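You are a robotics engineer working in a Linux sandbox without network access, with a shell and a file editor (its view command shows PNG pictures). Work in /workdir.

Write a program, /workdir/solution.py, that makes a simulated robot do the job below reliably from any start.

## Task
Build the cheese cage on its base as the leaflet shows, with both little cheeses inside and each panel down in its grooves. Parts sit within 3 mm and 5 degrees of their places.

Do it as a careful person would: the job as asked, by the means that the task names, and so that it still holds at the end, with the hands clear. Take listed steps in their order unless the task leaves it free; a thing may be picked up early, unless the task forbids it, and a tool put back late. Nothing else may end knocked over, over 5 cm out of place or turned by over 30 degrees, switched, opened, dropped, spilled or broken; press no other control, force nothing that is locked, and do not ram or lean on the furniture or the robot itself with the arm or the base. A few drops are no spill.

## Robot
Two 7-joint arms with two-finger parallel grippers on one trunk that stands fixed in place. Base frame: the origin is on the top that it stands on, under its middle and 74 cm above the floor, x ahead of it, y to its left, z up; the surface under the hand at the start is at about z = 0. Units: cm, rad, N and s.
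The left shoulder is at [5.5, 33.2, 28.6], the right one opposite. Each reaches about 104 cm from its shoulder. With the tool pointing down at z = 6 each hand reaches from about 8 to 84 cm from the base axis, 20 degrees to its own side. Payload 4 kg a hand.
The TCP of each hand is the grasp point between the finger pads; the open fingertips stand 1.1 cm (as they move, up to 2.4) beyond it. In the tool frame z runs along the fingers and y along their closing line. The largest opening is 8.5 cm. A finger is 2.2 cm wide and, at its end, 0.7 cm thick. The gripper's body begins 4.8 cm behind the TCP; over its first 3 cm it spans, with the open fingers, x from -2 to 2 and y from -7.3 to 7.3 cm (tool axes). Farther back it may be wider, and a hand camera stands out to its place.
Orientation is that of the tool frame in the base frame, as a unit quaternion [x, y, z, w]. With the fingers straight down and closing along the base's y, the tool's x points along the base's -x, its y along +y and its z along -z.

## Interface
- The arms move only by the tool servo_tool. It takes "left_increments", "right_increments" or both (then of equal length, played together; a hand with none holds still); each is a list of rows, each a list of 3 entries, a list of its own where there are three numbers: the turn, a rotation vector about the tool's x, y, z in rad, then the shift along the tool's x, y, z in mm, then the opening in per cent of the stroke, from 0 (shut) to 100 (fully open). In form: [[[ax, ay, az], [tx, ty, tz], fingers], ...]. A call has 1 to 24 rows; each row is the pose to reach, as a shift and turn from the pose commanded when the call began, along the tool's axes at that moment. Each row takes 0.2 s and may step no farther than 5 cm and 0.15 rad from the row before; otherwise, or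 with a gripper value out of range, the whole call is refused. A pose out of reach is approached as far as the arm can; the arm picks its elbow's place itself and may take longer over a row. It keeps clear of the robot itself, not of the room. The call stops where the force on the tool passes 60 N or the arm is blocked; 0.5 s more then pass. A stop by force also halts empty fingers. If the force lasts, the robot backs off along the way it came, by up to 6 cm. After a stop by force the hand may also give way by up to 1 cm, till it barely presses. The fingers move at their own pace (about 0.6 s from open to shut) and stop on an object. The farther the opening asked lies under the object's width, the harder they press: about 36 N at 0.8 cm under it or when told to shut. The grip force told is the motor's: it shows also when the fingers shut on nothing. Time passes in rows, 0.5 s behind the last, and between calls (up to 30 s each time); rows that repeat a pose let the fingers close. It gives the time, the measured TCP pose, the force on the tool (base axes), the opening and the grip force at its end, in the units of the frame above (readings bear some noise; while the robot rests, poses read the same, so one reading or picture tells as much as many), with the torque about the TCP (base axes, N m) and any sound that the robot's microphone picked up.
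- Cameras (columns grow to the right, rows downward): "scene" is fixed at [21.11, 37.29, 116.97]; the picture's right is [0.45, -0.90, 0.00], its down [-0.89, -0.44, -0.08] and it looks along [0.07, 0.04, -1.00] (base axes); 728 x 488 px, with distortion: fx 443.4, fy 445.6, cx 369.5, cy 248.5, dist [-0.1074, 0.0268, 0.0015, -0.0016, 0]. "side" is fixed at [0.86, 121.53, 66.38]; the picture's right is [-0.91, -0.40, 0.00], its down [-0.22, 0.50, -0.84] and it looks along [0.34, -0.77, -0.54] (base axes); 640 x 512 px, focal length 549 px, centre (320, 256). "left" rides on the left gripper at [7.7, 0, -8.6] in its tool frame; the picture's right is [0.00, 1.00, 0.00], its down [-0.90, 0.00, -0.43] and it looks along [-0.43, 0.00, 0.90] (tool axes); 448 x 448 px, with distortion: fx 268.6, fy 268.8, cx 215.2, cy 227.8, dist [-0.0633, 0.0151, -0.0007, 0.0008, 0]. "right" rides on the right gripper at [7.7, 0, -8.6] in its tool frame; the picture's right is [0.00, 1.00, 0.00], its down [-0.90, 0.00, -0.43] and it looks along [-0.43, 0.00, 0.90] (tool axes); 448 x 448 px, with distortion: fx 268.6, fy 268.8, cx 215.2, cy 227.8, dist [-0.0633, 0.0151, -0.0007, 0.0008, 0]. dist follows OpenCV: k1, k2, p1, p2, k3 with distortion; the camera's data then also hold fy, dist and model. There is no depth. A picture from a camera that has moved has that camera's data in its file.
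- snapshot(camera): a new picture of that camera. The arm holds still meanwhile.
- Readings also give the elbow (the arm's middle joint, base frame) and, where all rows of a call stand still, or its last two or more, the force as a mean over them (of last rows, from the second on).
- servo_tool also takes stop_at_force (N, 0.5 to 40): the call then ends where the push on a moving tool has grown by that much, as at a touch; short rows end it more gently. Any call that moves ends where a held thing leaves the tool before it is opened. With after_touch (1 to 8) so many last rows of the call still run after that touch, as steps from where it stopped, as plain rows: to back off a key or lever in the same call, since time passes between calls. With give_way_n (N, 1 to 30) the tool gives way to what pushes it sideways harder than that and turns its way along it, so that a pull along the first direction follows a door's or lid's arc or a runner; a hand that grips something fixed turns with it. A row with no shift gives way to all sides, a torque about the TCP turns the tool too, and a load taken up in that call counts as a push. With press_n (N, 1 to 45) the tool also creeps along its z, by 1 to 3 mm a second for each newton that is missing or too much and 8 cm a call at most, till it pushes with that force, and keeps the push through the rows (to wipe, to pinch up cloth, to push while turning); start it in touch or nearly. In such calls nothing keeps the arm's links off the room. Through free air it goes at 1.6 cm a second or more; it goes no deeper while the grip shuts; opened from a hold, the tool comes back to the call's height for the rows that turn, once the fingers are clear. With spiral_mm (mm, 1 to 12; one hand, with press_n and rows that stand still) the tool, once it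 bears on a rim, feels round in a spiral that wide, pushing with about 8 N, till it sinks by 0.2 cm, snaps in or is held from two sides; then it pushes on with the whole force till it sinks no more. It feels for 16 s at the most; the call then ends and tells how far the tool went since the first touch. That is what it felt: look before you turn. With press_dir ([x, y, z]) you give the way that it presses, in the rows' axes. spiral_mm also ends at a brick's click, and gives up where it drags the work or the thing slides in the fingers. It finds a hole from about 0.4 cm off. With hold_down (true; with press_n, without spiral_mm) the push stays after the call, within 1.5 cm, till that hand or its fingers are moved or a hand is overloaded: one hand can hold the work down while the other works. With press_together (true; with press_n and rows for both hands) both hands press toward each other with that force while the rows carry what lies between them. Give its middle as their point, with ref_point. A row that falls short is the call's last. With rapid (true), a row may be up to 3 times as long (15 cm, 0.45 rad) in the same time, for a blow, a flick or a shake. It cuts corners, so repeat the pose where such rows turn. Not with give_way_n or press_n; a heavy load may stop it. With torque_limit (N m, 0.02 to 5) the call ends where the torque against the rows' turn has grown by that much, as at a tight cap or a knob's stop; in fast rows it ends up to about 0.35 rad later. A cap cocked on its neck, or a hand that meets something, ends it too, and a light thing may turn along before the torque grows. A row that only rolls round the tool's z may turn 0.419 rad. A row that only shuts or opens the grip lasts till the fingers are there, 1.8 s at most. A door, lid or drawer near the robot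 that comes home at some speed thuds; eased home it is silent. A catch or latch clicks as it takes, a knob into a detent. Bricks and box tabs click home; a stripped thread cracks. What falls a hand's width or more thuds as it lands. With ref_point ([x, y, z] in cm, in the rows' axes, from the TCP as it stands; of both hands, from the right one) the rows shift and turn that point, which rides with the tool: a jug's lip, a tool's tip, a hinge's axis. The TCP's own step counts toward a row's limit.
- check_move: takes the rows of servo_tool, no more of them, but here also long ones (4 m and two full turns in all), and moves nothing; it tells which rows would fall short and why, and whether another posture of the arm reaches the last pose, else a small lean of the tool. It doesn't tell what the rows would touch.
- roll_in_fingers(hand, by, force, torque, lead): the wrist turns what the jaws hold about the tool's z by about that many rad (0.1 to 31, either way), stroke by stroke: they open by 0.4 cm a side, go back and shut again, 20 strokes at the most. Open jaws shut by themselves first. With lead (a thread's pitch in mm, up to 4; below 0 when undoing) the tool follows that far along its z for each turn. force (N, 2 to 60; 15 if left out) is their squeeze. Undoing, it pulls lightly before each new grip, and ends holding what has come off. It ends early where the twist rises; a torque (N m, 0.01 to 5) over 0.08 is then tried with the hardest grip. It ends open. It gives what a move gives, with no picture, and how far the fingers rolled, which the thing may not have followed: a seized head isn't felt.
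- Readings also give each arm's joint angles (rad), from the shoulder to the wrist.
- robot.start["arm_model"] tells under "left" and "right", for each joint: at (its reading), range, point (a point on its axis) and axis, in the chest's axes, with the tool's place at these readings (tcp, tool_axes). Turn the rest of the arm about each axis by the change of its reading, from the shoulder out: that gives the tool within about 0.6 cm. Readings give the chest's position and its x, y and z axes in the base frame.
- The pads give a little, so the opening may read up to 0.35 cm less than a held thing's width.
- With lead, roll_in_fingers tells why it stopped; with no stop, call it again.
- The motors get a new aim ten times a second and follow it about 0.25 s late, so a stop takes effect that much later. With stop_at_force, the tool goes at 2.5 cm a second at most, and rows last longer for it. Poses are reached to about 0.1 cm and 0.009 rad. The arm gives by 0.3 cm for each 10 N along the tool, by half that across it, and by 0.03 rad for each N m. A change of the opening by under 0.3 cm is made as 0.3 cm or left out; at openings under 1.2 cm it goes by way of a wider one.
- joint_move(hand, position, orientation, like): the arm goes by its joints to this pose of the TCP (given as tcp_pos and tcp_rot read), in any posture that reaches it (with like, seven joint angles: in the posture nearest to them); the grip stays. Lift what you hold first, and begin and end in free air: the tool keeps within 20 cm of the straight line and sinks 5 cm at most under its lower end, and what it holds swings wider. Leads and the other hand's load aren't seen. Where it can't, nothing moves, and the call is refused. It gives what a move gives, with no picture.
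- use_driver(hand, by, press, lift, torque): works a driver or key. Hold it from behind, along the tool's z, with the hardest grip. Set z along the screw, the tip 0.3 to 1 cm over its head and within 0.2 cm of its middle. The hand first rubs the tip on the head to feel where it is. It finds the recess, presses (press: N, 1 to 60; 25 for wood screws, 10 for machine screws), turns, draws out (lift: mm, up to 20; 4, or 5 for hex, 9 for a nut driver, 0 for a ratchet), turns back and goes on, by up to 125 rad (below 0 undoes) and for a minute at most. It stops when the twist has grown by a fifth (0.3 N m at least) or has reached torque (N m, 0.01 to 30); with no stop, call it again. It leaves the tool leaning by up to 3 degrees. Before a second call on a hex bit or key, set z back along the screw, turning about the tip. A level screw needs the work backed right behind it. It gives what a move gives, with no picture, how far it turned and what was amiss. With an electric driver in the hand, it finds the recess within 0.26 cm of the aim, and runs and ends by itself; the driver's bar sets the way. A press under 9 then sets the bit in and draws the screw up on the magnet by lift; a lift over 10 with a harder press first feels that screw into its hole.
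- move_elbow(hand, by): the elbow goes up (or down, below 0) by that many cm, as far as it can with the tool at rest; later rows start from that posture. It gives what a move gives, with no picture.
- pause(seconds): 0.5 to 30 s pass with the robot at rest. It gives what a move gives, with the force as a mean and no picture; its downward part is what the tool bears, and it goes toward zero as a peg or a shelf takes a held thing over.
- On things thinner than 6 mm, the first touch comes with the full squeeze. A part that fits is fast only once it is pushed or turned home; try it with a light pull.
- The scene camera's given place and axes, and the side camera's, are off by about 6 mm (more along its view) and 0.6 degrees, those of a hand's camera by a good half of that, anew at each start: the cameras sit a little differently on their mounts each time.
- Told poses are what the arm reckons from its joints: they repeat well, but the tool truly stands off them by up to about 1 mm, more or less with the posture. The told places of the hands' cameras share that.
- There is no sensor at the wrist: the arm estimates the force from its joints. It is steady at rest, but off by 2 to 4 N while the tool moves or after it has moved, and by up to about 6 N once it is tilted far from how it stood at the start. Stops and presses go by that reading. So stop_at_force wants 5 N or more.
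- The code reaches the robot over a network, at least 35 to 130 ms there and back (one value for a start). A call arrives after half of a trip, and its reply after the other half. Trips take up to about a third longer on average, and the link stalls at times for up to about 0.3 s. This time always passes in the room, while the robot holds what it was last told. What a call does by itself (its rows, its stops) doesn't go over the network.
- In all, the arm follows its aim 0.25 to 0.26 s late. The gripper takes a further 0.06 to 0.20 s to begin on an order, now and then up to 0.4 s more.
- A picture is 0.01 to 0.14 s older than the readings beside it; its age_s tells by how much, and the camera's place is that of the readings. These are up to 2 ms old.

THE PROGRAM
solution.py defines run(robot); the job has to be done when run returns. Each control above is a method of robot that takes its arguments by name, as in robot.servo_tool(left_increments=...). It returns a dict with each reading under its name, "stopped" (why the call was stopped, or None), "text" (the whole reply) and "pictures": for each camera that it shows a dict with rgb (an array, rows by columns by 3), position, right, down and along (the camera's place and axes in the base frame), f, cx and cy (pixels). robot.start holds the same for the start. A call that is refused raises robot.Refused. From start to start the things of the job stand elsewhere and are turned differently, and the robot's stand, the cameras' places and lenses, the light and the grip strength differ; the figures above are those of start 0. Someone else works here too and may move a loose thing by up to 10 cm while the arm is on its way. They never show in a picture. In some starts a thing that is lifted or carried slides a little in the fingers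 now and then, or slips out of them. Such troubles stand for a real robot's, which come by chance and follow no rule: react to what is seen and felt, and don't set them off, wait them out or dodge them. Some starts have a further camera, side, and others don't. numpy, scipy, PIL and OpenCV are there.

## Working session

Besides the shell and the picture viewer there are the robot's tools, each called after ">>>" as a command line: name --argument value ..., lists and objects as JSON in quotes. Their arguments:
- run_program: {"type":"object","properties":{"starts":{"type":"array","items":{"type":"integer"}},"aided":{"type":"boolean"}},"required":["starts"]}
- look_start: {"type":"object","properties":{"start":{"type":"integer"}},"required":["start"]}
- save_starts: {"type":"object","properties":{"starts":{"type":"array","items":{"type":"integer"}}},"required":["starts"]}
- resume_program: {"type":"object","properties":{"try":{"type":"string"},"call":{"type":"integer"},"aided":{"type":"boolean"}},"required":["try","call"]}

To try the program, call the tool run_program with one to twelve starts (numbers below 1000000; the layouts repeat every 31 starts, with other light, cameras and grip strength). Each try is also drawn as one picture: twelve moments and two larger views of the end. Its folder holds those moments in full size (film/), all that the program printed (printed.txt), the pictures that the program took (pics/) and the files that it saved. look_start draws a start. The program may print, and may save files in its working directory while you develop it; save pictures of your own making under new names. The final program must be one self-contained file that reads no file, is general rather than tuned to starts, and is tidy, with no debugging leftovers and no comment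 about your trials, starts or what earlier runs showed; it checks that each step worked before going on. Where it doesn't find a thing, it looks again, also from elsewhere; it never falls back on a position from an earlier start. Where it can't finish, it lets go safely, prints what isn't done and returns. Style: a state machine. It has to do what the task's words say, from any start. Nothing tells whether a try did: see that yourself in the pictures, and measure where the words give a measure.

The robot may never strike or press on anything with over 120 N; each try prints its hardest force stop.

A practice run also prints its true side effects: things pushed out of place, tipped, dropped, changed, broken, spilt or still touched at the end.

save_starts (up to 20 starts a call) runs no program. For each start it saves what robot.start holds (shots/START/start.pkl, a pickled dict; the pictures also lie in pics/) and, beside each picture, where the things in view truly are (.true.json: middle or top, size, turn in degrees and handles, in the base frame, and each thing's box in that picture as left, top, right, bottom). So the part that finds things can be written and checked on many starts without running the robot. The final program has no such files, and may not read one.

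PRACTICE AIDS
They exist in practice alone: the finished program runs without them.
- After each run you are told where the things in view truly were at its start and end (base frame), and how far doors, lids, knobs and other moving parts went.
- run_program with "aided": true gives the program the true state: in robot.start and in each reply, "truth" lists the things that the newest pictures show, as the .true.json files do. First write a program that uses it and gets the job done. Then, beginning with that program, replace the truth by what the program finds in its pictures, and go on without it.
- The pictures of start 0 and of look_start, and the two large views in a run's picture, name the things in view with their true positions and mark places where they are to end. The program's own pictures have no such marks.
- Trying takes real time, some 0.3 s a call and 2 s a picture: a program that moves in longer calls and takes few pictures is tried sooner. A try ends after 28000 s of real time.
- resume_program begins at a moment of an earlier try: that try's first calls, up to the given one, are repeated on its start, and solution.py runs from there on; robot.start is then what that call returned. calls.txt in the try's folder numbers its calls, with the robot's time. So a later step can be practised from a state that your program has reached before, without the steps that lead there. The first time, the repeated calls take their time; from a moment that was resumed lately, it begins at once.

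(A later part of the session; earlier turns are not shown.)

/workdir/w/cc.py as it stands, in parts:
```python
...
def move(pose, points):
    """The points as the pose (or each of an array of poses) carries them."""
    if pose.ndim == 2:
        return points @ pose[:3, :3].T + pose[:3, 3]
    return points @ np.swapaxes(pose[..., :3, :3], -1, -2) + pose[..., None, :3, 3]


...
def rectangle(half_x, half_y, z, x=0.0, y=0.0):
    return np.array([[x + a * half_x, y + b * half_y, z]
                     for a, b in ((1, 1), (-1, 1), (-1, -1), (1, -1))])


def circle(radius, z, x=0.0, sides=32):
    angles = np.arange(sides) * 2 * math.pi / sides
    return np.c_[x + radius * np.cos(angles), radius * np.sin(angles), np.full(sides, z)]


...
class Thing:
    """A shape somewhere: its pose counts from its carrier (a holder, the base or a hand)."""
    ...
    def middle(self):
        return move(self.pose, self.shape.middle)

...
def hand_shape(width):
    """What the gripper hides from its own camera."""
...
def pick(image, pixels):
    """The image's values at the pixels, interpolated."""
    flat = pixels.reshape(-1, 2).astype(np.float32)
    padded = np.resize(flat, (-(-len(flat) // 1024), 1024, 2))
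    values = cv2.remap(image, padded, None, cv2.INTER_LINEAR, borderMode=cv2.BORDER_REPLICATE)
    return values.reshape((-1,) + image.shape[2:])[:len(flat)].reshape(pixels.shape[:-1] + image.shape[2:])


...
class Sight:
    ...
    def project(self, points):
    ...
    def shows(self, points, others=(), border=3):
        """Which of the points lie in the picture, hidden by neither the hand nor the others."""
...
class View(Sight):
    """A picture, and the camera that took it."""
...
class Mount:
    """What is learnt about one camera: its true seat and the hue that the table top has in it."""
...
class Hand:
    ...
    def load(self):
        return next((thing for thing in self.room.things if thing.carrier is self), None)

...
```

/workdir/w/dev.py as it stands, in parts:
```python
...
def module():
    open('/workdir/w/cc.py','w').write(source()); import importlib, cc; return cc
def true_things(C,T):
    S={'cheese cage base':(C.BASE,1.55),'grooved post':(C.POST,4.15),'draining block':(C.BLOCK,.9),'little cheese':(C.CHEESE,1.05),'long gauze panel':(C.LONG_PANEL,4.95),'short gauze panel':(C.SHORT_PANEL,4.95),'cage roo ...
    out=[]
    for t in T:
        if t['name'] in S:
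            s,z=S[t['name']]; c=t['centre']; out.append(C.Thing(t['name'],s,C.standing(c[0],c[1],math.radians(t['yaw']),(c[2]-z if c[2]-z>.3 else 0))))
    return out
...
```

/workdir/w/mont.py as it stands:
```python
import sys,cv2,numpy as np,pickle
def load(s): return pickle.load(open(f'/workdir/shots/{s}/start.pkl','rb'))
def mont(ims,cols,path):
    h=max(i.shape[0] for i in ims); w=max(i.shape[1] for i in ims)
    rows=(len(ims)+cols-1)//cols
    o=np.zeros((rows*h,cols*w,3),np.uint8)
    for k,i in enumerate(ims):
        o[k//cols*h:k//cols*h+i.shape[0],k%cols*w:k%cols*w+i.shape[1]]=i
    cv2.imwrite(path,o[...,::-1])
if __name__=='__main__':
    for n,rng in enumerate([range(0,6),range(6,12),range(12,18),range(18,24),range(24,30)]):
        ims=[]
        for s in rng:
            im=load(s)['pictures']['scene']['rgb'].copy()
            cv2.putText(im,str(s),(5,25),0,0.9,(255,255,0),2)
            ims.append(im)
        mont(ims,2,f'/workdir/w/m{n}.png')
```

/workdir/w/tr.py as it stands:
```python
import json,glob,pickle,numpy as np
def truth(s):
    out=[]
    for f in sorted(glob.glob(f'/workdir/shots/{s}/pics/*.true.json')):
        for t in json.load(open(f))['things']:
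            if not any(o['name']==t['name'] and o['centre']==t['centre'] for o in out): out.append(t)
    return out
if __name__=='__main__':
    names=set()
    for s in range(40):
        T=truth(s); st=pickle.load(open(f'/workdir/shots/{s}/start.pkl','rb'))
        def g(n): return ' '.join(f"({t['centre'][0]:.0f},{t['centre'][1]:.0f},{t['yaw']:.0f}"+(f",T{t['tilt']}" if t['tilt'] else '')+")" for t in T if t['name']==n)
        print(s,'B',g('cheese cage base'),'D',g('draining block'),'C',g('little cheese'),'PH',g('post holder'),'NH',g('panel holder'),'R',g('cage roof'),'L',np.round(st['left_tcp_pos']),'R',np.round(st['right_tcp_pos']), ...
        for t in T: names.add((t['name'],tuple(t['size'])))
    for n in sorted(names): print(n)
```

View /workdir/w/a.png

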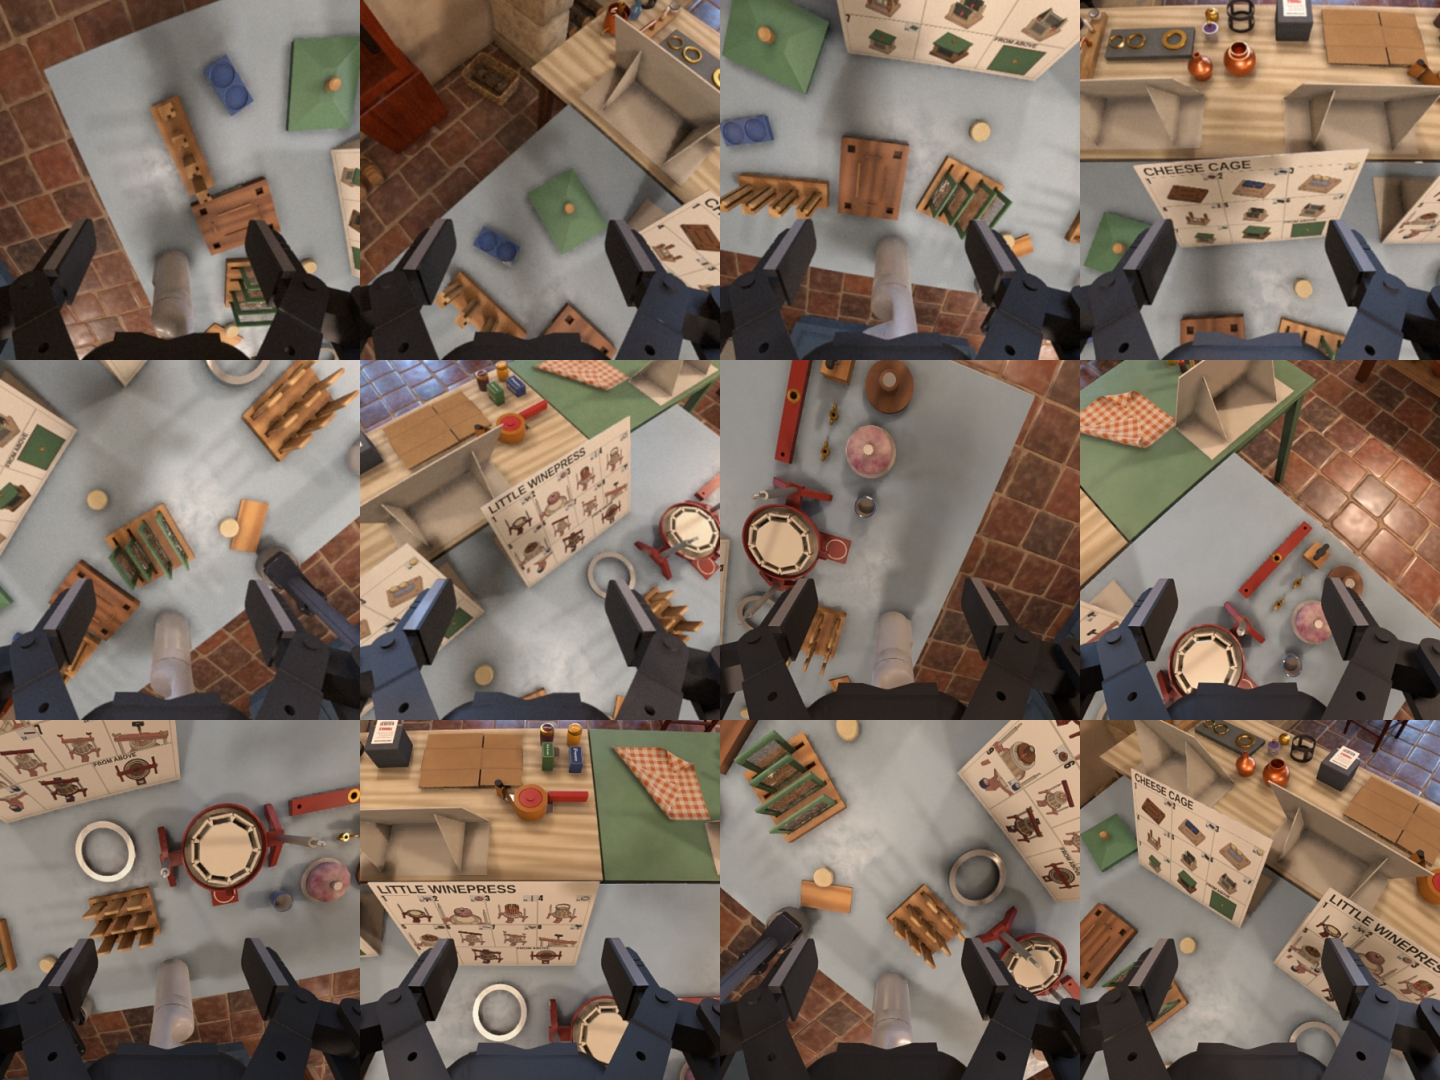

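View /workdir/w/b.png

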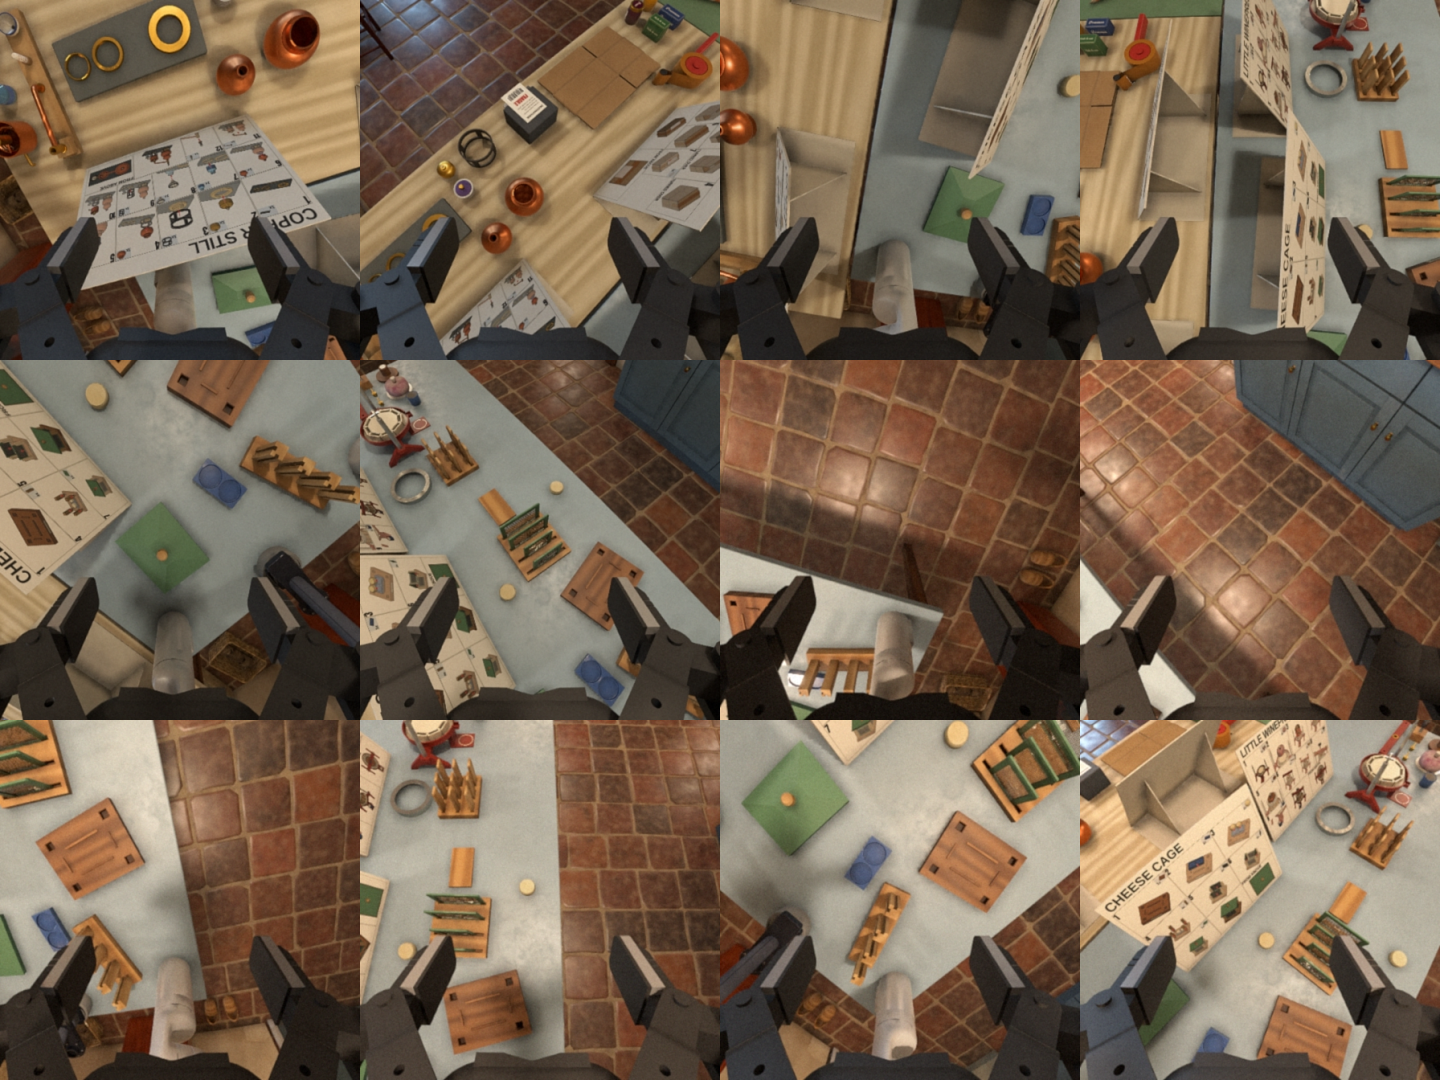

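>>> run_program --starts '[97,98,99,100,105,112,117,120,121,123]' --aided true

```text
start 97: the program ran to its end; ended at 77 s after 36 calls; force stops 0; side effects: none; picture: runs/011_start97/film.png
truly, at the start (base frame, cm): cheese cage base middle [43.4, -2.9, 1.6], turned 109.0 degrees; grooved post middle [11.2, -14.1, 6.6], turned -27.0 degrees; grooved post middle [16.5, -16.8, 6.6], turned -27.0 degrees; grooved post middle [21.9, -19.6, 6.6], turned -27.0 degrees; grooved post middle [27.2, -22.4, 6.6], turned -27.0 degrees; draining block middle [16.3, -4.9, 0.9], turned -4.0 degrees; little cheese middle [83.0, -14.1, 1.5], turned -171.0 degrees; little cheese middle [83.3, 4.7, 1.1], turned 0.0 degrees; long gauze panel middle [72.6, -5.2, 5.6], turned 91.0 degrees; long gauze panel middle [68.2, -5.3, 5.6], turned 91.0 degrees; short gauze panel middle [63.8, -5.4, 5.6], turned 91.0 degrees; short gauze panel middle [59.4, -5.5, 5.6], turned 91.0 degrees; cage roof middle [15.1, 14.8, 2.7], turned 9.0 degrees; leaflet middle [58.4, 24.1, 13.3], turned 8.0 degrees; panel holder middle [66.0, -5.4, 1.1], turned 91.0 degrees; post holder middle [19.2, -18.2, 1.2], turned -27.0 degrees
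truly, at the end (base frame, cm): cheese cage base middle [43.4, -2.9, 1.6], turned 109.0 degrees; grooved post middle [11.2, -14.1, 6.6], turned -27.0 degrees; grooved post middle [16.5, -16.8, 6.6], turned -27.0 degrees; grooved post middle [21.9, -19.6, 6.6], turned -27.0 degrees; grooved post middle [27.2, -22.4, 6.6], turned -27.0 degrees; draining block middle [16.3, -4.9, 0.9], turned -4.0 degrees; little cheese middle [83.0, -14.1, 1.5], turned -171.0 degrees; little cheese middle [83.3, 4.7, 1.1], turned 0.0 degrees; long gauze panel middle [72.6, -5.2, 5.6], turned 91.0 degrees; long gauze panel middle [68.2, -5.3, 5.6], turned 91.0 degrees; short gauze panel middle [63.8, -5.4, 5.6], turned 91.0 degrees; short gauze panel middle [59.4, -5.5, 5.6], turned 91.0 degrees; cage roof middle [15.1, 14.8, 2.7], turned 9.0 degrees; leaflet middle [15.0, 58.1, 13.3], turned 180.0 degrees

start 98: the program ran to its end; ended at 76 s after 36 calls; force stops 0; side effects: none; picture: runs/011_start98/film.png
truly, at the start (base frame, cm): cheese cage base middle [34.9, 1.2, 1.6], turned -180.0 degrees; grooved post middle [16.2, -13.6, 6.6], turned -30.0 degrees; grooved post middle [21.4, -16.6, 6.6], turned -30.0 degrees; grooved post middle [26.6, -19.6, 6.6], turned -30.0 degrees; grooved post middle [31.8, -22.6, 6.6], turned -30.0 degrees; draining block middle [44.0, -19.0, 0.9], turned -177.0 degrees; little cheese middle [70.2, -0.4, 1.1], turned 92.0 degrees; little cheese middle [93.2, 0.0, 1.5], turned -60.0 degrees; long gauze panel middle [69.2, -23.5, 5.6], turned 60.0 degrees; long gauze panel middle [65.4, -21.3, 5.6], turned 60.0 degrees; short gauze panel middle [61.5, -19.1, 5.6], turned 60.0 degrees; short gauze panel middle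 [57.7, -16.9, 5.6], turned 60.0 degrees; cage roof middle [11.2, 17.6, 2.7], turned -4.0 degrees; panel holder middle [63.4, -20.2, 1.1], turned 60.0 degrees; leaflet middle [54.7, 22.9, 13.3], turned -2.0 degrees; post holder middle [24.0, -18.1, 1.2], turned -30.0 degrees
truly, at the end (base frame, cm): cheese cage base middle [34.9, 1.2, 1.6], turned -180.0 degrees; grooved post middle [16.2, -13.6, 6.6], turned -30.0 degrees; grooved post middle [21.4, -16.6, 6.6], turned -30.0 degrees; grooved post middle [26.6, -19.6, 6.6], turned -30.0 degrees; grooved post middle [31.8, -22.6, 6.6], turned -30.0 degrees; draining block middle [44.0, -19.0, 0.9], turned -177.0 degrees; little cheese middle [70.2, -0.4, 1.1], turned 92.0 degrees; little cheese middle [93.2, 0.0, 1.5], turned -60.0 degrees; long gauze panel middle [69.2, -23.5, 5.6], turned 60.0 degrees; long gauze panel middle [65.4, -21.3, 5.6], turned 60.0 degrees; short gauze panel middle [61.5, -19.1, 5.6], turned 60.0 degrees; short gauze panel middle [57.7, -16.9, 5.6], turned 60.0 degrees; cage roof middle [11.2, 17.6, 2.7], turned -4.0 degrees; leaflet middle [15.0, 58.1, 13.3], turned 180.0 degrees

start 99: the program ran to its end; ended at 73 s after 35 calls; force stops 0; side effects: none; picture: runs/011_start99/film.png
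truly, at the start (base frame, cm): cheese cage base middle [29.6, 30.1, 1.6], turned -171.0 degrees; grooved post middle [24.4, 61.7, 6.6], turned -90.0 degrees; grooved post middle [24.4, 55.7, 6.6], turned -90.0 degrees; grooved post middle [24.4, 49.7, 6.6], turned -90.0 degrees; grooved post middle [24.3, 43.7, 6.6], turned -90.0 degrees; draining block middle [34.1, 59.7, 0.9], turned -86.0 degrees; little cheese middle [13.4, 9.2, 1.1], turned -44.0 degrees; little cheese middle [26.5, -17.5, 1.5], turned 24.0 degrees; long gauze panel middle [28.4, 2.4, 5.6], turned 0.0 degrees; long gauze panel middle [28.4, 6.8, 5.6], turned 0.0 degrees; short gauze panel middle [28.5, 11.2, 5.6], turned 0.0 degrees; short gauze panel middle [28.5, 15.6, 5.6], turned 0.0 degrees; cage roof middle [55.9, 56.6, 2.7], turned -77.0 degrees; leaflet middle [65.4, 21.0, 13.3], turned -96.0 degrees; panel holder middle [28.5, 9.0, 1.1], turned 0.0 degrees; post holder middle [24.4, 52.7, 1.2], turned -90.0 degrees
truly, at the end (base frame, cm): cheese cage base middle [29.6, 30.1, 1.6], turned -171.0 degrees; grooved post middle [24.4, 61.7, 6.6], turned -90.0 degrees; grooved post middle [24.4, 55.7, 6.6], turned -90.0 degrees; grooved post middle [24.4, 49.7, 6.6], turned -90.0 degrees; grooved post middle [24.3, 43.7, 6.6], turned -90.0 degrees; draining block middle [34.1, 59.7, 0.9], turned -86.0 degrees; little cheese middle [13.4, 9.2, 1.1], turned -44.0 degrees; little cheese middle [26.5, -17.5, 1.5], turned 24.0 degrees; long gauze panel middle [28.4, 2.4, 5.6], turned 0.0 degrees; long gauze panel middle [28.4, 6.8, 5.6], turned 0.0 degrees; short gauze panel middle [28.5, 11.2, 5.6], turned 0.0 degrees; short gauze panel middle [28.5, 15.6, 5.6], turned 0.0 degrees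; cage roof middle [55.9, 56.6, 2.7], turned -77.0 degrees

start 100: the program ran to its end; ended at 75 s after 36 calls; force stops 0; side effects: none; picture: runs/011_start100/film.png
truly, at the start (base frame, cm): cheese cage base middle [41.5, 4.0, 1.6], turned -23.0 degrees; grooved post middle [16.0, -13.6, 6.6], turned 3.0 degrees; grooved post middle [22.0, -13.3, 6.6], turned 3.0 degrees; grooved post middle [28.0, -13.0, 6.6], turned 3.0 degrees; grooved post middle [34.0, -12.7, 6.6], turned 3.0 degrees; draining block middle [14.6, -2.0, 0.9], turned -161.0 degrees; little cheese middle [70.4, -25.7, 1.1], turned 69.0 degrees; little cheese middle [92.4, -0.3, 1.6], turned 52.0 degrees; long gauze panel middle [73.6, -4.1, 5.6], turned 88.0 degrees; long gauze panel middle [69.2, -4.0, 5.6], turned 88.0 degrees; short gauze panel middle [64.8, -3.8, 5.6], turned 88.0 degrees; short gauze panel middle [60.4, -3.6, 5.6], turned 88.0 degrees; cage roof middle [15.6, 15.9, 2.7], turned 24.0 degrees; leaflet middle [58.0, 27.3, 13.3], turned 1.0 degrees; post holder middle [25.0, -13.1, 1.2], turned 3.0 degrees; panel holder middle [67.0, -3.9, 1.1], turned 88.0 degrees
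truly, at the end (base frame, cm): cheese cage base middle [41.5, 4.0, 1.6], turned -23.0 degrees; grooved post middle [16.0, -13.6, 6.6], turned 3.0 degrees; grooved post middle [22.0, -13.3, 6.6], turned 3.0 degrees; grooved post middle [28.0, -13.0, 6.6], turned 3.0 degrees; grooved post middle [34.0, -12.7, 6.6], turned 3.0 degrees; draining block middle [14.6, -2.0, 0.9], turned -161.0 degrees; little cheese middle [70.4, -25.7, 1.1], turned 69.0 degrees; little cheese middle [92.4, -0.3, 1.6], turned 52.0 degrees; long gauze panel middle [73.6, -4.1, 5.6], turned 88.0 degrees; long gauze panel middle [69.2, -4.0, 5.6], turned 88.0 degrees; short gauze panel middle [64.8, -3.8, 5.6], turned 88.0 degrees; short gauze panel middle [60.4, -3.6, 5.6], turned 88.0 degrees; cage roof middle [15.6, 15.9, 2.7], turned 24.0 degrees; leaflet middle [15.0, 58.1, 13.3], turned 180.0 degrees

start 105: the program ran to its end; ended at 73 s after 35 calls; force stops 0; side effects: none; picture: runs/011_start105/film.png
truly, at the start (base frame, cm): cheese cage base middle [29.0, 55.0, 1.6], turned 5.0 degrees; grooved post middle [0.5, 71.5, 6.6], turned -73.0 degrees; grooved post middle [2.3, 65.8, 6.6], turned -73.0 degrees; grooved post middle [4.1, 60.0, 6.6], turned -73.0 degrees; grooved post middle [5.8, 54.3, 6.6], turned -73.0 degrees; draining block middle [25.7, 84.5, 0.9], turned 164.0 degrees; little cheese middle [15.1, 4.9, 1.1], turned 101.0 degrees; little cheese middle [28.4, 9.3, 1.9], turned 95.0 degrees; long gauze panel middle [21.8, 26.2, 5.6], turned -24.0 degrees; long gauze panel middle [23.6, 30.2, 5.6], turned -24.0 degrees; short gauze panel middle [25.4, 34.2, 5.6], turned -24.0 degrees; short gauze panel middle [27.1, 38.2, 5.6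], turned -24.0 degrees; cage roof middle [45.9, 78.6, 2.7], turned -9.0 degrees; small beech board middle [25.0, 10.4, 0.4], turned -91.0 degrees; oak stave middle [21.3, -9.3, 5.2], turned -90.0 degrees; leaflet middle [54.9, -14.0, 13.3], turned -90.0 degrees
truly, at the end (base frame, cm): cheese cage base middle [29.0, 55.0, 1.6], turned 5.0 degrees; grooved post middle [0.5, 71.5, 6.6], turned -73.0 degrees; grooved post middle [2.3, 65.8, 6.6], turned -73.0 degrees; grooved post middle [4.1, 60.0, 6.6], turned -73.0 degrees; grooved post middle [5.8, 54.3, 6.6], turned -73.0 degrees; draining block middle [25.7, 84.5, 0.9], turned 164.0 degrees; little cheese middle [15.1, 4.9, 1.1], turned 101.0 degrees; little cheese middle [28.4, 9.3, 1.9], turned 95.0 degrees; long gauze panel middle [21.8, 26.2, 5.6], turned -24.0 degrees; long gauze panel middle [23.6, 30.2, 5.6], turned -24.0 degrees; short gauze panel middle [25.4, 34.2, 5.6], turned -24.0 degrees; short gauze panel middle [27.1, 38.2, 5.6], turned -24.0 degrees; cage roof middle [45.9, 78.6, 2.7], turned -9.0 degrees; post holder middle [3.2, 62.9, 1.2], turned -73.0 degrees

start 112: the program ran to its end; ended at 76 s after 35 calls; force stops 0; side effects: none; picture: runs/011_start112/film.png
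truly, at the start (base frame, cm): cheese cage base middle [26.5, 29.8, 1.6], turned -14.0 degrees; grooved post middle [22.8, 66.3, 6.6], turned -101.0 degrees; grooved post middle [21.7, 60.4, 6.6], turned -101.0 degrees; grooved post middle [20.6, 54.5, 6.6], turned -101.0 degrees; grooved post middle [19.5, 48.6, 6.6], turned -101.0 degrees; draining block middle [33.9, 63.5, 0.9], turned -99.0 degrees; little cheese middle [13.2, -9.3, 1.5], turned 12.0 degrees; little cheese middle [28.7, -15.1, 1.1], turned 67.0 degrees; long gauze panel middle [27.8, 1.9, 5.6], turned 0.0 degrees; long gauze panel middle [27.8, 6.3, 5.6], turned 0.0 degrees; short gauze panel middle [27.8, 10.7, 5.6], turned 0.0 degrees; short gauze panel middle [27.8, 15.1, 5.6], turned 0.0 degrees; cage roof middle [50.3, 58.5, 2.7], turned -112.0 degrees; panel holder middle [27.8, 8.5, 1.1], turned 0.0 degrees; leaflet middle [59.5, 16.8, 13.3], turned -70.0 degrees; small beech board middle [13.7, -1.3, 0.4], turned -87.0 degrees
truly, at the end (base frame, cm): cheese cage base middle [26.5, 29.8, 1.6], turned -14.0 degrees; grooved post middle [22.8, 66.3, 6.6], turned -101.0 degrees; grooved post middle [21.7, 60.4, 6.6], turned -101.0 degrees; grooved post middle [20.6, 54.5, 6.6], turned -101.0 degrees; grooved post middle [19.5, 48.6, 6.6], turned -101.0 degrees; draining block middle [33.9, 63.5, 0.9], turned -99.0 degrees; little cheese middle [13.2, -9.3, 1.5], turned 12.0 degrees; little cheese middle [28.7, -15.1, 1.1], turned 67.0 degrees; long gauze panel middle [27.8, 1.9, 5.6], turned 0.0 degrees; long gauze panel middle [27.8, 6.3, 5.6], turned 0.0 degrees; short gauze panel middle [27.8, 10.7, 5.6], turned 0.0 degrees; short gauze panel middle [27.8, 15.1, 5.6], turned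 0.0 degrees; cage roof middle [50.3, 58.5, 2.7], turned -112.0 degrees

start 117: the program ran to its end; ended at 72 s after 34 calls; force stops 0; side effects: none; picture: runs/011_start117/film.png
truly, at the start (base frame, cm): cheese cage base middle [33.7, 41.0, 1.6], turned -99.0 degrees; grooved post middle [10.4, 74.5, 6.6], turned -54.0 degrees; grooved post middle [13.9, 69.7, 6.6], turned -54.0 degrees; grooved post middle [17.5, 64.9, 6.6], turned -54.0 degrees; grooved post middle [21.0, 60.0, 6.6], turned -54.0 degrees; draining block middle [32.7, 69.2, 0.9], turned -71.0 degrees; little cheese middle [13.0, 7.8, 1.9], turned -154.0 degrees; little cheese middle [32.0, 3.6, 1.1], turned -93.0 degrees; long gauze panel middle [32.2, 12.6, 5.6], turned 5.0 degrees; long gauze panel middle [31.9, 17.0, 5.6], turned 5.0 degrees; short gauze panel middle [31.5, 21.4, 5.6], turned 5.0 degrees; short gauze panel middle [31.1, 25.8, 5.6], turned 5.0 degrees; cage roof middle [64.0, 60.0, 2.7], turned -91.0 degrees; leaflet middle [56.2, 26.0, 13.3], turned -90.0 degrees; post holder middle [15.7, 67.3, 1.2], turned -54.0 degrees; panel holder middle [31.7, 19.2, 1.1], turned 5.0 degrees
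truly, at the end (base frame, cm): cheese cage base middle [33.7, 41.0, 1.6], turned -99.0 degrees; grooved post middle [10.4, 74.5, 6.6], turned -54.0 degrees; grooved post middle [13.9, 69.7, 6.6], turned -54.0 degrees; grooved post middle [17.5, 64.9, 6.6], turned -54.0 degrees; grooved post middle [21.0, 60.0, 6.6], turned -54.0 degrees; draining block middle [32.7, 69.2, 0.9], turned -71.0 degrees; little cheese middle [13.0, 7.8, 1.9], turned -154.0 degrees; little cheese middle [32.0, 3.6, 1.1], turned -93.0 degrees; long gauze panel middle [32.2, 12.6, 5.6], turned 5.0 degrees; long gauze panel middle [31.9, 17.0, 5.6], turned 5.0 degrees; short gauze panel middle [31.5, 21.4, 5.6], turned 5.0 degrees; short gauze panel middle [31.1, 25.8, 5.6], turned 5.0 degrees; cage roof middle [64.0, 60.0, 2.7], turned -91.0 degrees

start 120: the program ran to its end; ended at 79 s after 35 calls; force stops 0; side effects: none; picture: runs/011_start120/film.png
truly, at the start (base frame, cm): cheese cage base middle [25.7, 30.6, 1.6], turned -19.0 degrees; grooved post middle [15.1, 64.2, 6.6], turned -67.0 degrees; grooved post middle [17.5, 58.7, 6.6], turned -67.0 degrees; grooved post middle [19.8, 53.2, 6.6], turned -67.0 degrees; grooved post middle [22.1, 47.6, 6.6], turned -67.0 degrees; draining block middle [38.2, 54.0, 0.9], turned -76.0 degrees; little cheese middle [11.9, -9.0, 1.1], turned 113.0 degrees; little cheese middle [33.2, -16.7, 1.9], turned 0.0 degrees; long gauze panel middle [24.4, 2.0, 5.6], turned -4.0 degrees; long gauze panel middle [24.7, 6.4, 5.6], turned -4.0 degrees; short gauze panel middle [25.0, 10.8, 5.6], turned -4.0 degrees; short gauze panel middle [25.3, 15.2, 5.6], turned -4.0 degrees; cage roof middle [61.9, 57.9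, 2.7], turned -14.0 degrees; panel holder middle [24.8, 8.6, 1.1], turned -4.0 degrees; leaflet middle [59.6, 16.0, 13.3], turned -76.0 degrees; small beech board middle [32.1, -12.9, 0.4], turned -100.0 degrees
truly, at the end (base frame, cm): cheese cage base middle [25.7, 30.6, 1.6], turned -19.0 degrees; grooved post middle [15.1, 64.2, 6.6], turned -67.0 degrees; grooved post middle [17.5, 58.7, 6.6], turned -67.0 degrees; grooved post middle [19.8, 53.2, 6.6], turned -67.0 degrees; grooved post middle [22.1, 47.6, 6.6], turned -67.0 degrees; draining block middle [38.2, 54.0, 0.9], turned -76.0 degrees; little cheese middle [11.9, -9.0, 1.1], turned 113.0 degrees; little cheese middle [33.2, -16.7, 1.9], turned 0.0 degrees; long gauze panel middle [24.4, 2.0, 5.6], turned -4.0 degrees; long gauze panel middle [24.7, 6.4, 5.6], turned -4.0 degrees; short gauze panel middle [25.0, 10.8, 5.6], turned -4.0 degrees; short gauze panel middle [25.3, 15.2, 5.6], turned -4.0 degrees; cage roof middle [61.9, 57.9, 2.7], turned -14.0 degrees

start 121: the program ran to its end; ended at 74 s after 35 calls; force stops 0; side effects: none; picture: runs/011_start121/film.png
truly, at the start (base frame, cm): cheese cage base middle [20.0, 61.3, 1.6], turned -12.0 degrees; grooved post middle [1.8, 95.5, 6.6], turned -64.0 degrees; grooved post middle [4.4, 90.1, 6.6], turned -64.0 degrees; grooved post middle [7.1, 84.7, 6.6], turned -64.0 degrees; grooved post middle [9.8, 79.3, 6.6], turned -64.0 degrees; draining block middle [21.8, 78.8, 0.9], turned -91.0 degrees; little cheese middle [24.9, 22.0, 1.1], turned 78.0 degrees; little cheese middle [8.4, 10.1, 1.1], turned -96.0 degrees; long gauze panel middle [22.1, 32.0, 5.6], turned 8.0 degrees; long gauze panel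 middle [21.5, 36.4, 5.6], turned 8.0 degrees; short gauze panel middle [21.0, 40.7, 5.6], turned 8.0 degrees; short gauze panel middle [20.4, 45.1, 5.6], turned 8.0 degrees; cage roof middle [43.8, 84.1, 2.7], turned -105.0 degrees; leaflet middle [54.9, -4.0, 13.3], turned -90.0 degrees; steel hoop middle [33.5, -4.5, 1.0], turned -90.0 degrees; oak stave middle [21.3, 0.7, 5.2], turned -90.0 degrees
truly, at the end (base frame, cm): cheese cage base middle [20.0, 61.3, 1.6], turned -12.0 degrees; grooved post middle [1.8, 95.5, 6.6], turned -64.0 degrees; grooved post middle [4.4, 90.1, 6.6], turned -64.0 degrees; grooved post middle [7.1, 84.7, 6.6], turned -64.0 degrees; grooved post middle [9.8, 79.3, 6.6], turned -64.0 degrees; draining block middle [21.8, 78.8, 0.9], turned -91.0 degrees; little cheese middle [24.9, 22.0, 1.1], turned 78.0 degrees; little cheese middle [8.4, 10.1, 1.1], turned -96.0 degrees; long gauze panel middle [22.1, 32.0, 5.6], turned 8.0 degrees; long gauze panel middle [21.5, 36.4, 5.6], turned 8.0 degrees; short gauze panel middle [21.0, 40.7, 5.6], turned 8.0 degrees; short gauze panel middle [20.4, 45.1, 5.6], turned 8.0 degrees; cage roof middle [43.8, 84.1, 2.7], turned -105.0 degrees

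start 123: the program ran to its end; ended at 77 s after 36 calls; force stops 0; side effects: none; picture: runs/011_start123/film.png
truly, at the start (base frame, cm): cheese cage base middle [43.1, -8.9, 1.6], turned -93.0 degrees; grooved post middle [12.0, -18.8, 6.6], turned 16.0 degrees; grooved post middle [17.8, -17.2, 6.6], turned 16.0 degrees; grooved post middle [23.5, -15.5, 6.6], turned 16.0 degrees; grooved post middle [29.3, -13.9, 6.6], turned 16.0 degrees; draining block middle [16.5, -2.9, 0.9], turned 2.0 degrees; little cheese middle [82.2, 3.5, 1.7], turned -54.0 degrees; little cheese middle [94.7, -15.7, 1.1], turned -112.0 degrees; long gauze panel middle [70.4, -7.8, 5.6], turned 93.0 degrees; long gauze panel middle [66.0, -8.1, 5.6], turned 93.0 degrees; short gauze panel middle [61.6, -8.3, 5.6], turned 93.0 degrees; short gauze panel middle [57.2, -8.5, 5.6], turned 93.0 degrees; cage roof middle [22.0, 14.5, 2.7], turned 27.0 degrees; leaflet middle [64.6, 20.9, 13.3], turned -3.0 degrees; post holder middle [20.6, -16.4, 1.2], turned 16.0 degrees; panel holder middle [63.8, -8.2, 1.1], turned 93.0 degrees
truly, at the end (base frame, cm): cheese cage base middle [43.1, -8.9, 1.6], turned -93.0 degrees; grooved post middle [12.0, -18.8, 6.6], turned 16.0 degrees; grooved post middle [17.8, -17.2, 6.6], turned 16.0 degrees; grooved post middle [23.5, -15.5, 6.6], turned 16.0 degrees; grooved post middle [29.3, -13.9, 6.6], turned 16.0 degrees; draining block middle [16.5, -2.9, 0.9], turned 2.0 degrees; little cheese middle [82.2, 3.5, 1.7], turned -54.0 degrees; little cheese middle [94.7, -15.7, 1.1], turned -112.0 degrees; long gauze panel middle [70.4, -7.8, 5.6], turned 93.0 degrees; long gauze panel middle [66.0, -8.1, 5.6],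 turned 93.0 degrees; short gauze panel middle [61.6, -8.3, 5.6], turned 93.0 degrees; short gauze panel middle [57.2, -8.5, 5.6], turned 93.0 degrees; cage roof middle [22.0, 14.5, 2.7], turned 27.0 degrees; leaflet middle [15.0, 58.1, 13.3], turned 180.0 degrees
```

```bash
cd /workdir/w; cat >> dev.py <<'E'
def surveys():
    return sorted(glob.glob('/workdir/runs/01[01]_start*/out.pkl'),key=lambda p:int(p.split('start')[1].split('/')[0]))
def survey_truth(d):
    out=[]
    for s in d['shots']:
        for t in s['truth'] or []:
            if not any(o['name']==t['name'] and np.linalg.norm(np.subtract(o['centre'],t['centre']))<1 for o in out): out.append(t)
    for holder,kids,z in (('post holder','grooved post',1.2),('panel holder','gauze panel',1.1)):
        k=[t for t in out if kids in t['name']]
        if not any(t['name']==holder for t in out) and len(k)==4:
            c=np.mean([t['centre'] for t in k],0); out.append(dict(name=holder,centre=[c[0],c[1],z],yaw=k[0]['yaw'],tilt=0))
    return out
E
cat > t6.py <<'E'
from dev import *
C=module()
rows=[]
for p in surveys():
    d=pickle.load(open(p,'rb')); T=true_things(C,survey_truth(d)); print(p.split('/')[3])
    base=[t for t in T if t.shape is C.BASE][0]
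    famA=base.middle[1]>20
    g=np.stack(np.meshgrid(np.arange(2,50,1.5),np.arange(-20,95,1.5),[0.]),-1).reshape(-1,3) if famA else np.stack(np.meshgrid(np.arange(5,100,1.5),np.arange(-33,15,1.5),[0.]),-1).reshape(-1,3)
    line=''
    for s in d['shots']:
        k={'left':0,'right':1}.get(s['cam'])
        bl=[] if k is None else [C.Thing('g',C.hand_shape(8.5),s['poses'][k])]
        v=C.View(s['pic'],C.Mount(),bl)
        ok=v.shows(g,T)
        if ok.sum()<300: continue
        px=v.project(g[ok]); h=np.median(C.pick(v.hue,px),0); l=np.median(C.pick(v.light,px))
        line+=f" {s['cam'][:2]}({h[0]:.2f},{h[1]:.2f},{l:.0f})"
    print(line)
E
python3 t6.py
```

```text
010_start93
 sc(0.04,-0.04,134) si(0.01,-0.08,123) le(0.02,-0.03,151) le(0.03,-0.04,132) le(0.02,-0.03,160) le(0.02,-0.03,159) le(0.03,-0.03,172) ri(0.04,-0.06,144) ri(0.04,-0.06,158) ri(0.05,-0.06,141)
010_start94
 sc(0.03,-0.10,135) si(0.03,-0.10,141) le(0.00,-0.09,142) le(-0.00,-0.08,153) le(-0.00,-0.08,134) le(-0.00,-0.08,144) ri(0.04,-0.10,175) ri(0.04,-0.10,174) ri(0.04,-0.11,177) ri(0.04,-0.10,176)
011_start97
 sc(0.03,-0.07,203) si(-0.00,-0.06,183) le(0.01,-0.06,186) le(0.00,-0.05,195) le(0.01,-0.05,183) le(0.01,-0.05,193) ri(-0.02,-0.04,194) ri(-0.02,-0.04,221) ri(-0.02,-0.04,226) ri(-0.02,-0.04,231)
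011_start98
 sc(0.03,-0.05,156) si(0.11,-0.10,148) le(-0.00,-0.05,142) le(-0.01,-0.05,157) le(-0.01,-0.05,142) le(-0.01,-0.05,152) ri(-0.04,-0.01,177) ri(-0.04,-0.00,177) ri(-0.04,-0.01,181) ri(-0.03,-0.01,191) ri(-0.03,-0.01,204)
011_start99
 sc(-0.05,-0.04,134) si(-0.01,-0.08,136) le(-0.03,-0.08,123) le(-0.03,-0.08,118) le(-0.04,-0.08,129) le(-0.04,-0.08,134) le(-0.03,-0.08,144) ri(-0.03,-0.06,137) ri(-0.03,-0.06,127) ri(-0.02,-0.06,120)
011_start100
 sc(0.04,-0.10,163) si(-0.03,-0.04,169) le(0.05,-0.09,172) le(0.06,-0.09,161) le(0.06,-0.09,172) ri(0.02,-0.07,196) ri(0.02,-0.07,221) ri(0.02,-0.07,219) ri(0.02,-0.07,205) ri(0.02,-0.07,216)
011_start105
 sc(-0.02,-0.06,132) si(0.02,-0.13,119) le(-0.04,-0.07,116) le(-0.04,-0.06,135) le(-0.05,-0.06,127) le(-0.04,-0.07,119) le(-0.03,-0.07,128) ri(0.03,-0.11,155) ri(0.02,-0.10,154) ri(0.02,-0.10,146)
011_start112
 sc(0.03,-0.11,133) si(-0.01,-0.10,126) le(0.04,-0.11,140) le(0.05,-0.11,111) le(0.02,-0.09,143) le(0.03,-0.09,149) le(0.04,-0.10,179) ri(-0.01,-0.07,156) ri(-0.01,-0.08,149) ri(-0.01,-0.07,165)
011_start117
 sc(-0.02,-0.06,148) si(-0.01,-0.08,133) le(-0.04,-0.04,157) le(-0.04,-0.04,130) le(-0.05,-0.03,147) le(-0.05,-0.03,163) le(-0.04,-0.03,180) ri(-0.02,-0.06,155) ri(-0.02,-0.06,140) ri(-0.02,-0.06,134)
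011_start120
 sc(0.04,-0.08,148) si(0.02,-0.08,157) le(-0.06,-0.03,145) le(-0.05,-0.04,153) le(-0.07,-0.03,170) le(-0.05,-0.04,176) le(-0.07,-0.03,169) le(-0.05,-0.04,182) ri(0.02,-0.08,150) ri(0.02,-0.08,155) ri(0.02,-0.07,145)
011_start121
 sc(0.04,-0.08,162) si(0.02,-0.07,154) le(-0.03,-0.04,139) le(-0.03,-0.04,141) le(-0.04,-0.04,143) le(-0.03,-0.04,147) le(-0.02,-0.05,141) ri(0.07,-0.05,187) ri(0.06,-0.05,167) ri(0.06,-0.04,181)
011_start123
 sc(0.01,-0.10,136) si(-0.03,-0.08,138) le(-0.02,-0.07,130) le(-0.03,-0.07,138) le(-0.03,-0.07,132) le(-0.03,-0.06,149) ri(-0.03,-0.05,164) ri(-0.03,-0.06,156) ri(-0.03,-0.05,172) ri(-0.03,-0.06,174)
```

```bash
cd /workdir/w; cat >> dev.py <<'E'
def survey_views(C,d,cams=('scene','side','left','right')):
    mounts={c:C.Mount() for c in cams}; V=[]
    for s in d['shots']:
        if s['cam'] not in cams: continue
        k={'left':0,'right':1}.get(s['cam'])
        bl=[] if k is None else [C.Thing('g',C.hand_shape(8.5),s['poses'][k])]
        v=C.View(s['pic'],mounts[s['cam']],bl); v.cam=s['cam']; v.shot=s; V.append(v)
    return V,mounts
E
cat > t7.py <<'E'
from dev import *
C=module()
def table_hue(views):
    h=np.vstack([v.hue[v.light>70][::7] for v in views])
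    H,a,b=np.histogram2d(h[:,0],h[:,1],bins=24,range=[[-.12,.12],[-.19,.05]])
    H=cv2.GaussianBlur(H,(0,0),1.5); i,j=np.unravel_index(H.argmax(),H.shape)
    return np.array([a[i]+.005,b[j]+.005])
S={}
for p in surveys():
    d=pickle.load(open(p,'rb')); T=true_things(C,survey_truth(d))
    V,M=survey_views(C,d)
    for c,m in M.items():
        m.table_hue=table_hue([v for v in V if v.cam==c])
    print(p.split('/')[3],*[m.table_hue for m in M.values()])
    for v in V:
        if v.cam=='side': continue
        for t in T:
            if t.shape is C.BASE: pts=C.rectangle(4,5.5,2.6)
            elif t.shape is C.BLOCK: pts=np.vstack([C.rectangle(3,.7,1.5),C.rectangle(1,.7,1.5)])
            elif t.shape is C.CHEESE: pts=C.circle(.5,2.1,sides=4)
            elif t.shape is C.ROOF: pts=np.vstack([C.rectangle(5,4,2.2),C.rectangle(7,2,2.2),C.rectangle(1,5,2.2)])
            elif t.shape is C.POST_HOLDER: pts=np.vstack([C.rectangle(6,2,2.4),C.rectangle(0,2,2.4)])
            elif t.shape is C.PANEL_HOLDER: pts=np.vstack([C.rectangle(6,4.4,2.2),C.rectangle(6,0,2.2)])
            elif t.shape is C.LEAFLET: pts=np.array([[x,-9.65+15.15*f,26.5*f+.1] for x in np.arange(-18,19,3.) for f in (.2,.4,.6,.8)])
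            else: continue
            w=C.move(t.pose,pts); ok=v.shows(w,[o for o in T if o is not t and not(t.shape is C.POST_HOLDER and o.shape is C.POST)],border=8)
            if ok.sum()<3: continue
            px=v.project(w[ok]); S.setdefault(t.name,[]).append(np.r_[np.median(C.pick(v.hue,px)-v.mount.table_hue,0),np.median(C.pick(v.light,px))])
for n,a in S.items():
    a=np.array(a); print(n,len(a)); print(np.percentile(a,[2,10,50,90,98],axis=0).T.round(2))
E
python3 t7.py
```

```text
010_start93 [ 0.035 -0.035] [-0.005 -0.075] [ 0.015 -0.025] [ 0.045 -0.055]
010_start94 [ 0.035 -0.095] [ 0.035 -0.105] [-0.005 -0.075] [ 0.035 -0.095]
011_start97 [ 0.025 -0.065] [ 0.005 -0.065] [ 0.005 -0.055] [-0.025 -0.035]
011_start98 [ 0.025 -0.055] [-0.005 -0.025] [-0.005 -0.045] [-0.035 -0.005]
011_start99 [-0.075 -0.035] [-0.015 -0.075] [-0.045 -0.075] [-0.025 -0.065]
011_start100 [ 0.045 -0.105] [-0.025 -0.045] [ 0.055 -0.095] [ 0.025 -0.075]
011_start105 [-0.045 -0.045] [ 0.015 -0.115] [-0.055 -0.065] [ 0.005 -0.085]
011_start112 [ 0.015 -0.095] [-0.015 -0.095] [ 0.025 -0.095] [-0.015 -0.075]
011_start117 [-0.015 -0.065] [-0.015 -0.075] [-0.045 -0.025] [-0.025 -0.055]
011_start120 [ 0.025 -0.065] [ 0.015 -0.075] [-0.075 -0.025] [ 0.015 -0.075]
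011_start121 [ 0.035 -0.075] [ 0.015 -0.065] [-0.045 -0.025] [ 0.035 -0.015]
011_start123 [ 0.005 -0.095] [-0.025 -0.085] [-0.035 -0.065] [-0.035 -0.055]
cheese cage base 57
[[  0.28   0.35   0.39   0.43   0.45]
 [ -0.41  -0.37  -0.32  -0.27  -0.19]
 [ 67.25  82.75 100.39 134.5  165.36]]
draining block 58
[[ -0.19  -0.18  -0.14   0.04   0.07]
 [ -0.02   0.13   0.34   0.38   0.39]
 [ 47.05  66.63  93.65 126.26 182.74]]
little cheese 117
[[  0.02   0.1    0.17   0.19   0.21]
 [ -0.35  -0.32  -0.28  -0.23  -0.1 ]
 [ 51.15 142.84 175.8  217.24 234.48]]
cage roof 65
[[ -0.21  -0.2   -0.18  -0.16  -0.15]
 [ -0.34  -0.33  -0.31  -0.29  -0.27]
 [ 62.08  74.31  94.94 119.61 128.3 ]]
post holder 56
[[  0.15   0.31   0.38   0.42   0.44]
 [ -0.58  -0.53  -0.46  -0.31  -0.07]
 [ 44.51  66.12  92.65 136.05 144.44]]
leaflet 113
[[  0.03   0.07   0.13   0.15   0.17]
 [ -0.2   -0.16  -0.13  -0.02   0.05]
 [ 89.26 109.42 153.07 189.21 217.91]]
panel holder 75
[[  0.08   0.26   0.33   0.37   0.38]
 [ -0.48  -0.46  -0.4   -0.36  -0.19]
 [ 68.21  94.79 128.36 162.07 184.1 ]]
```

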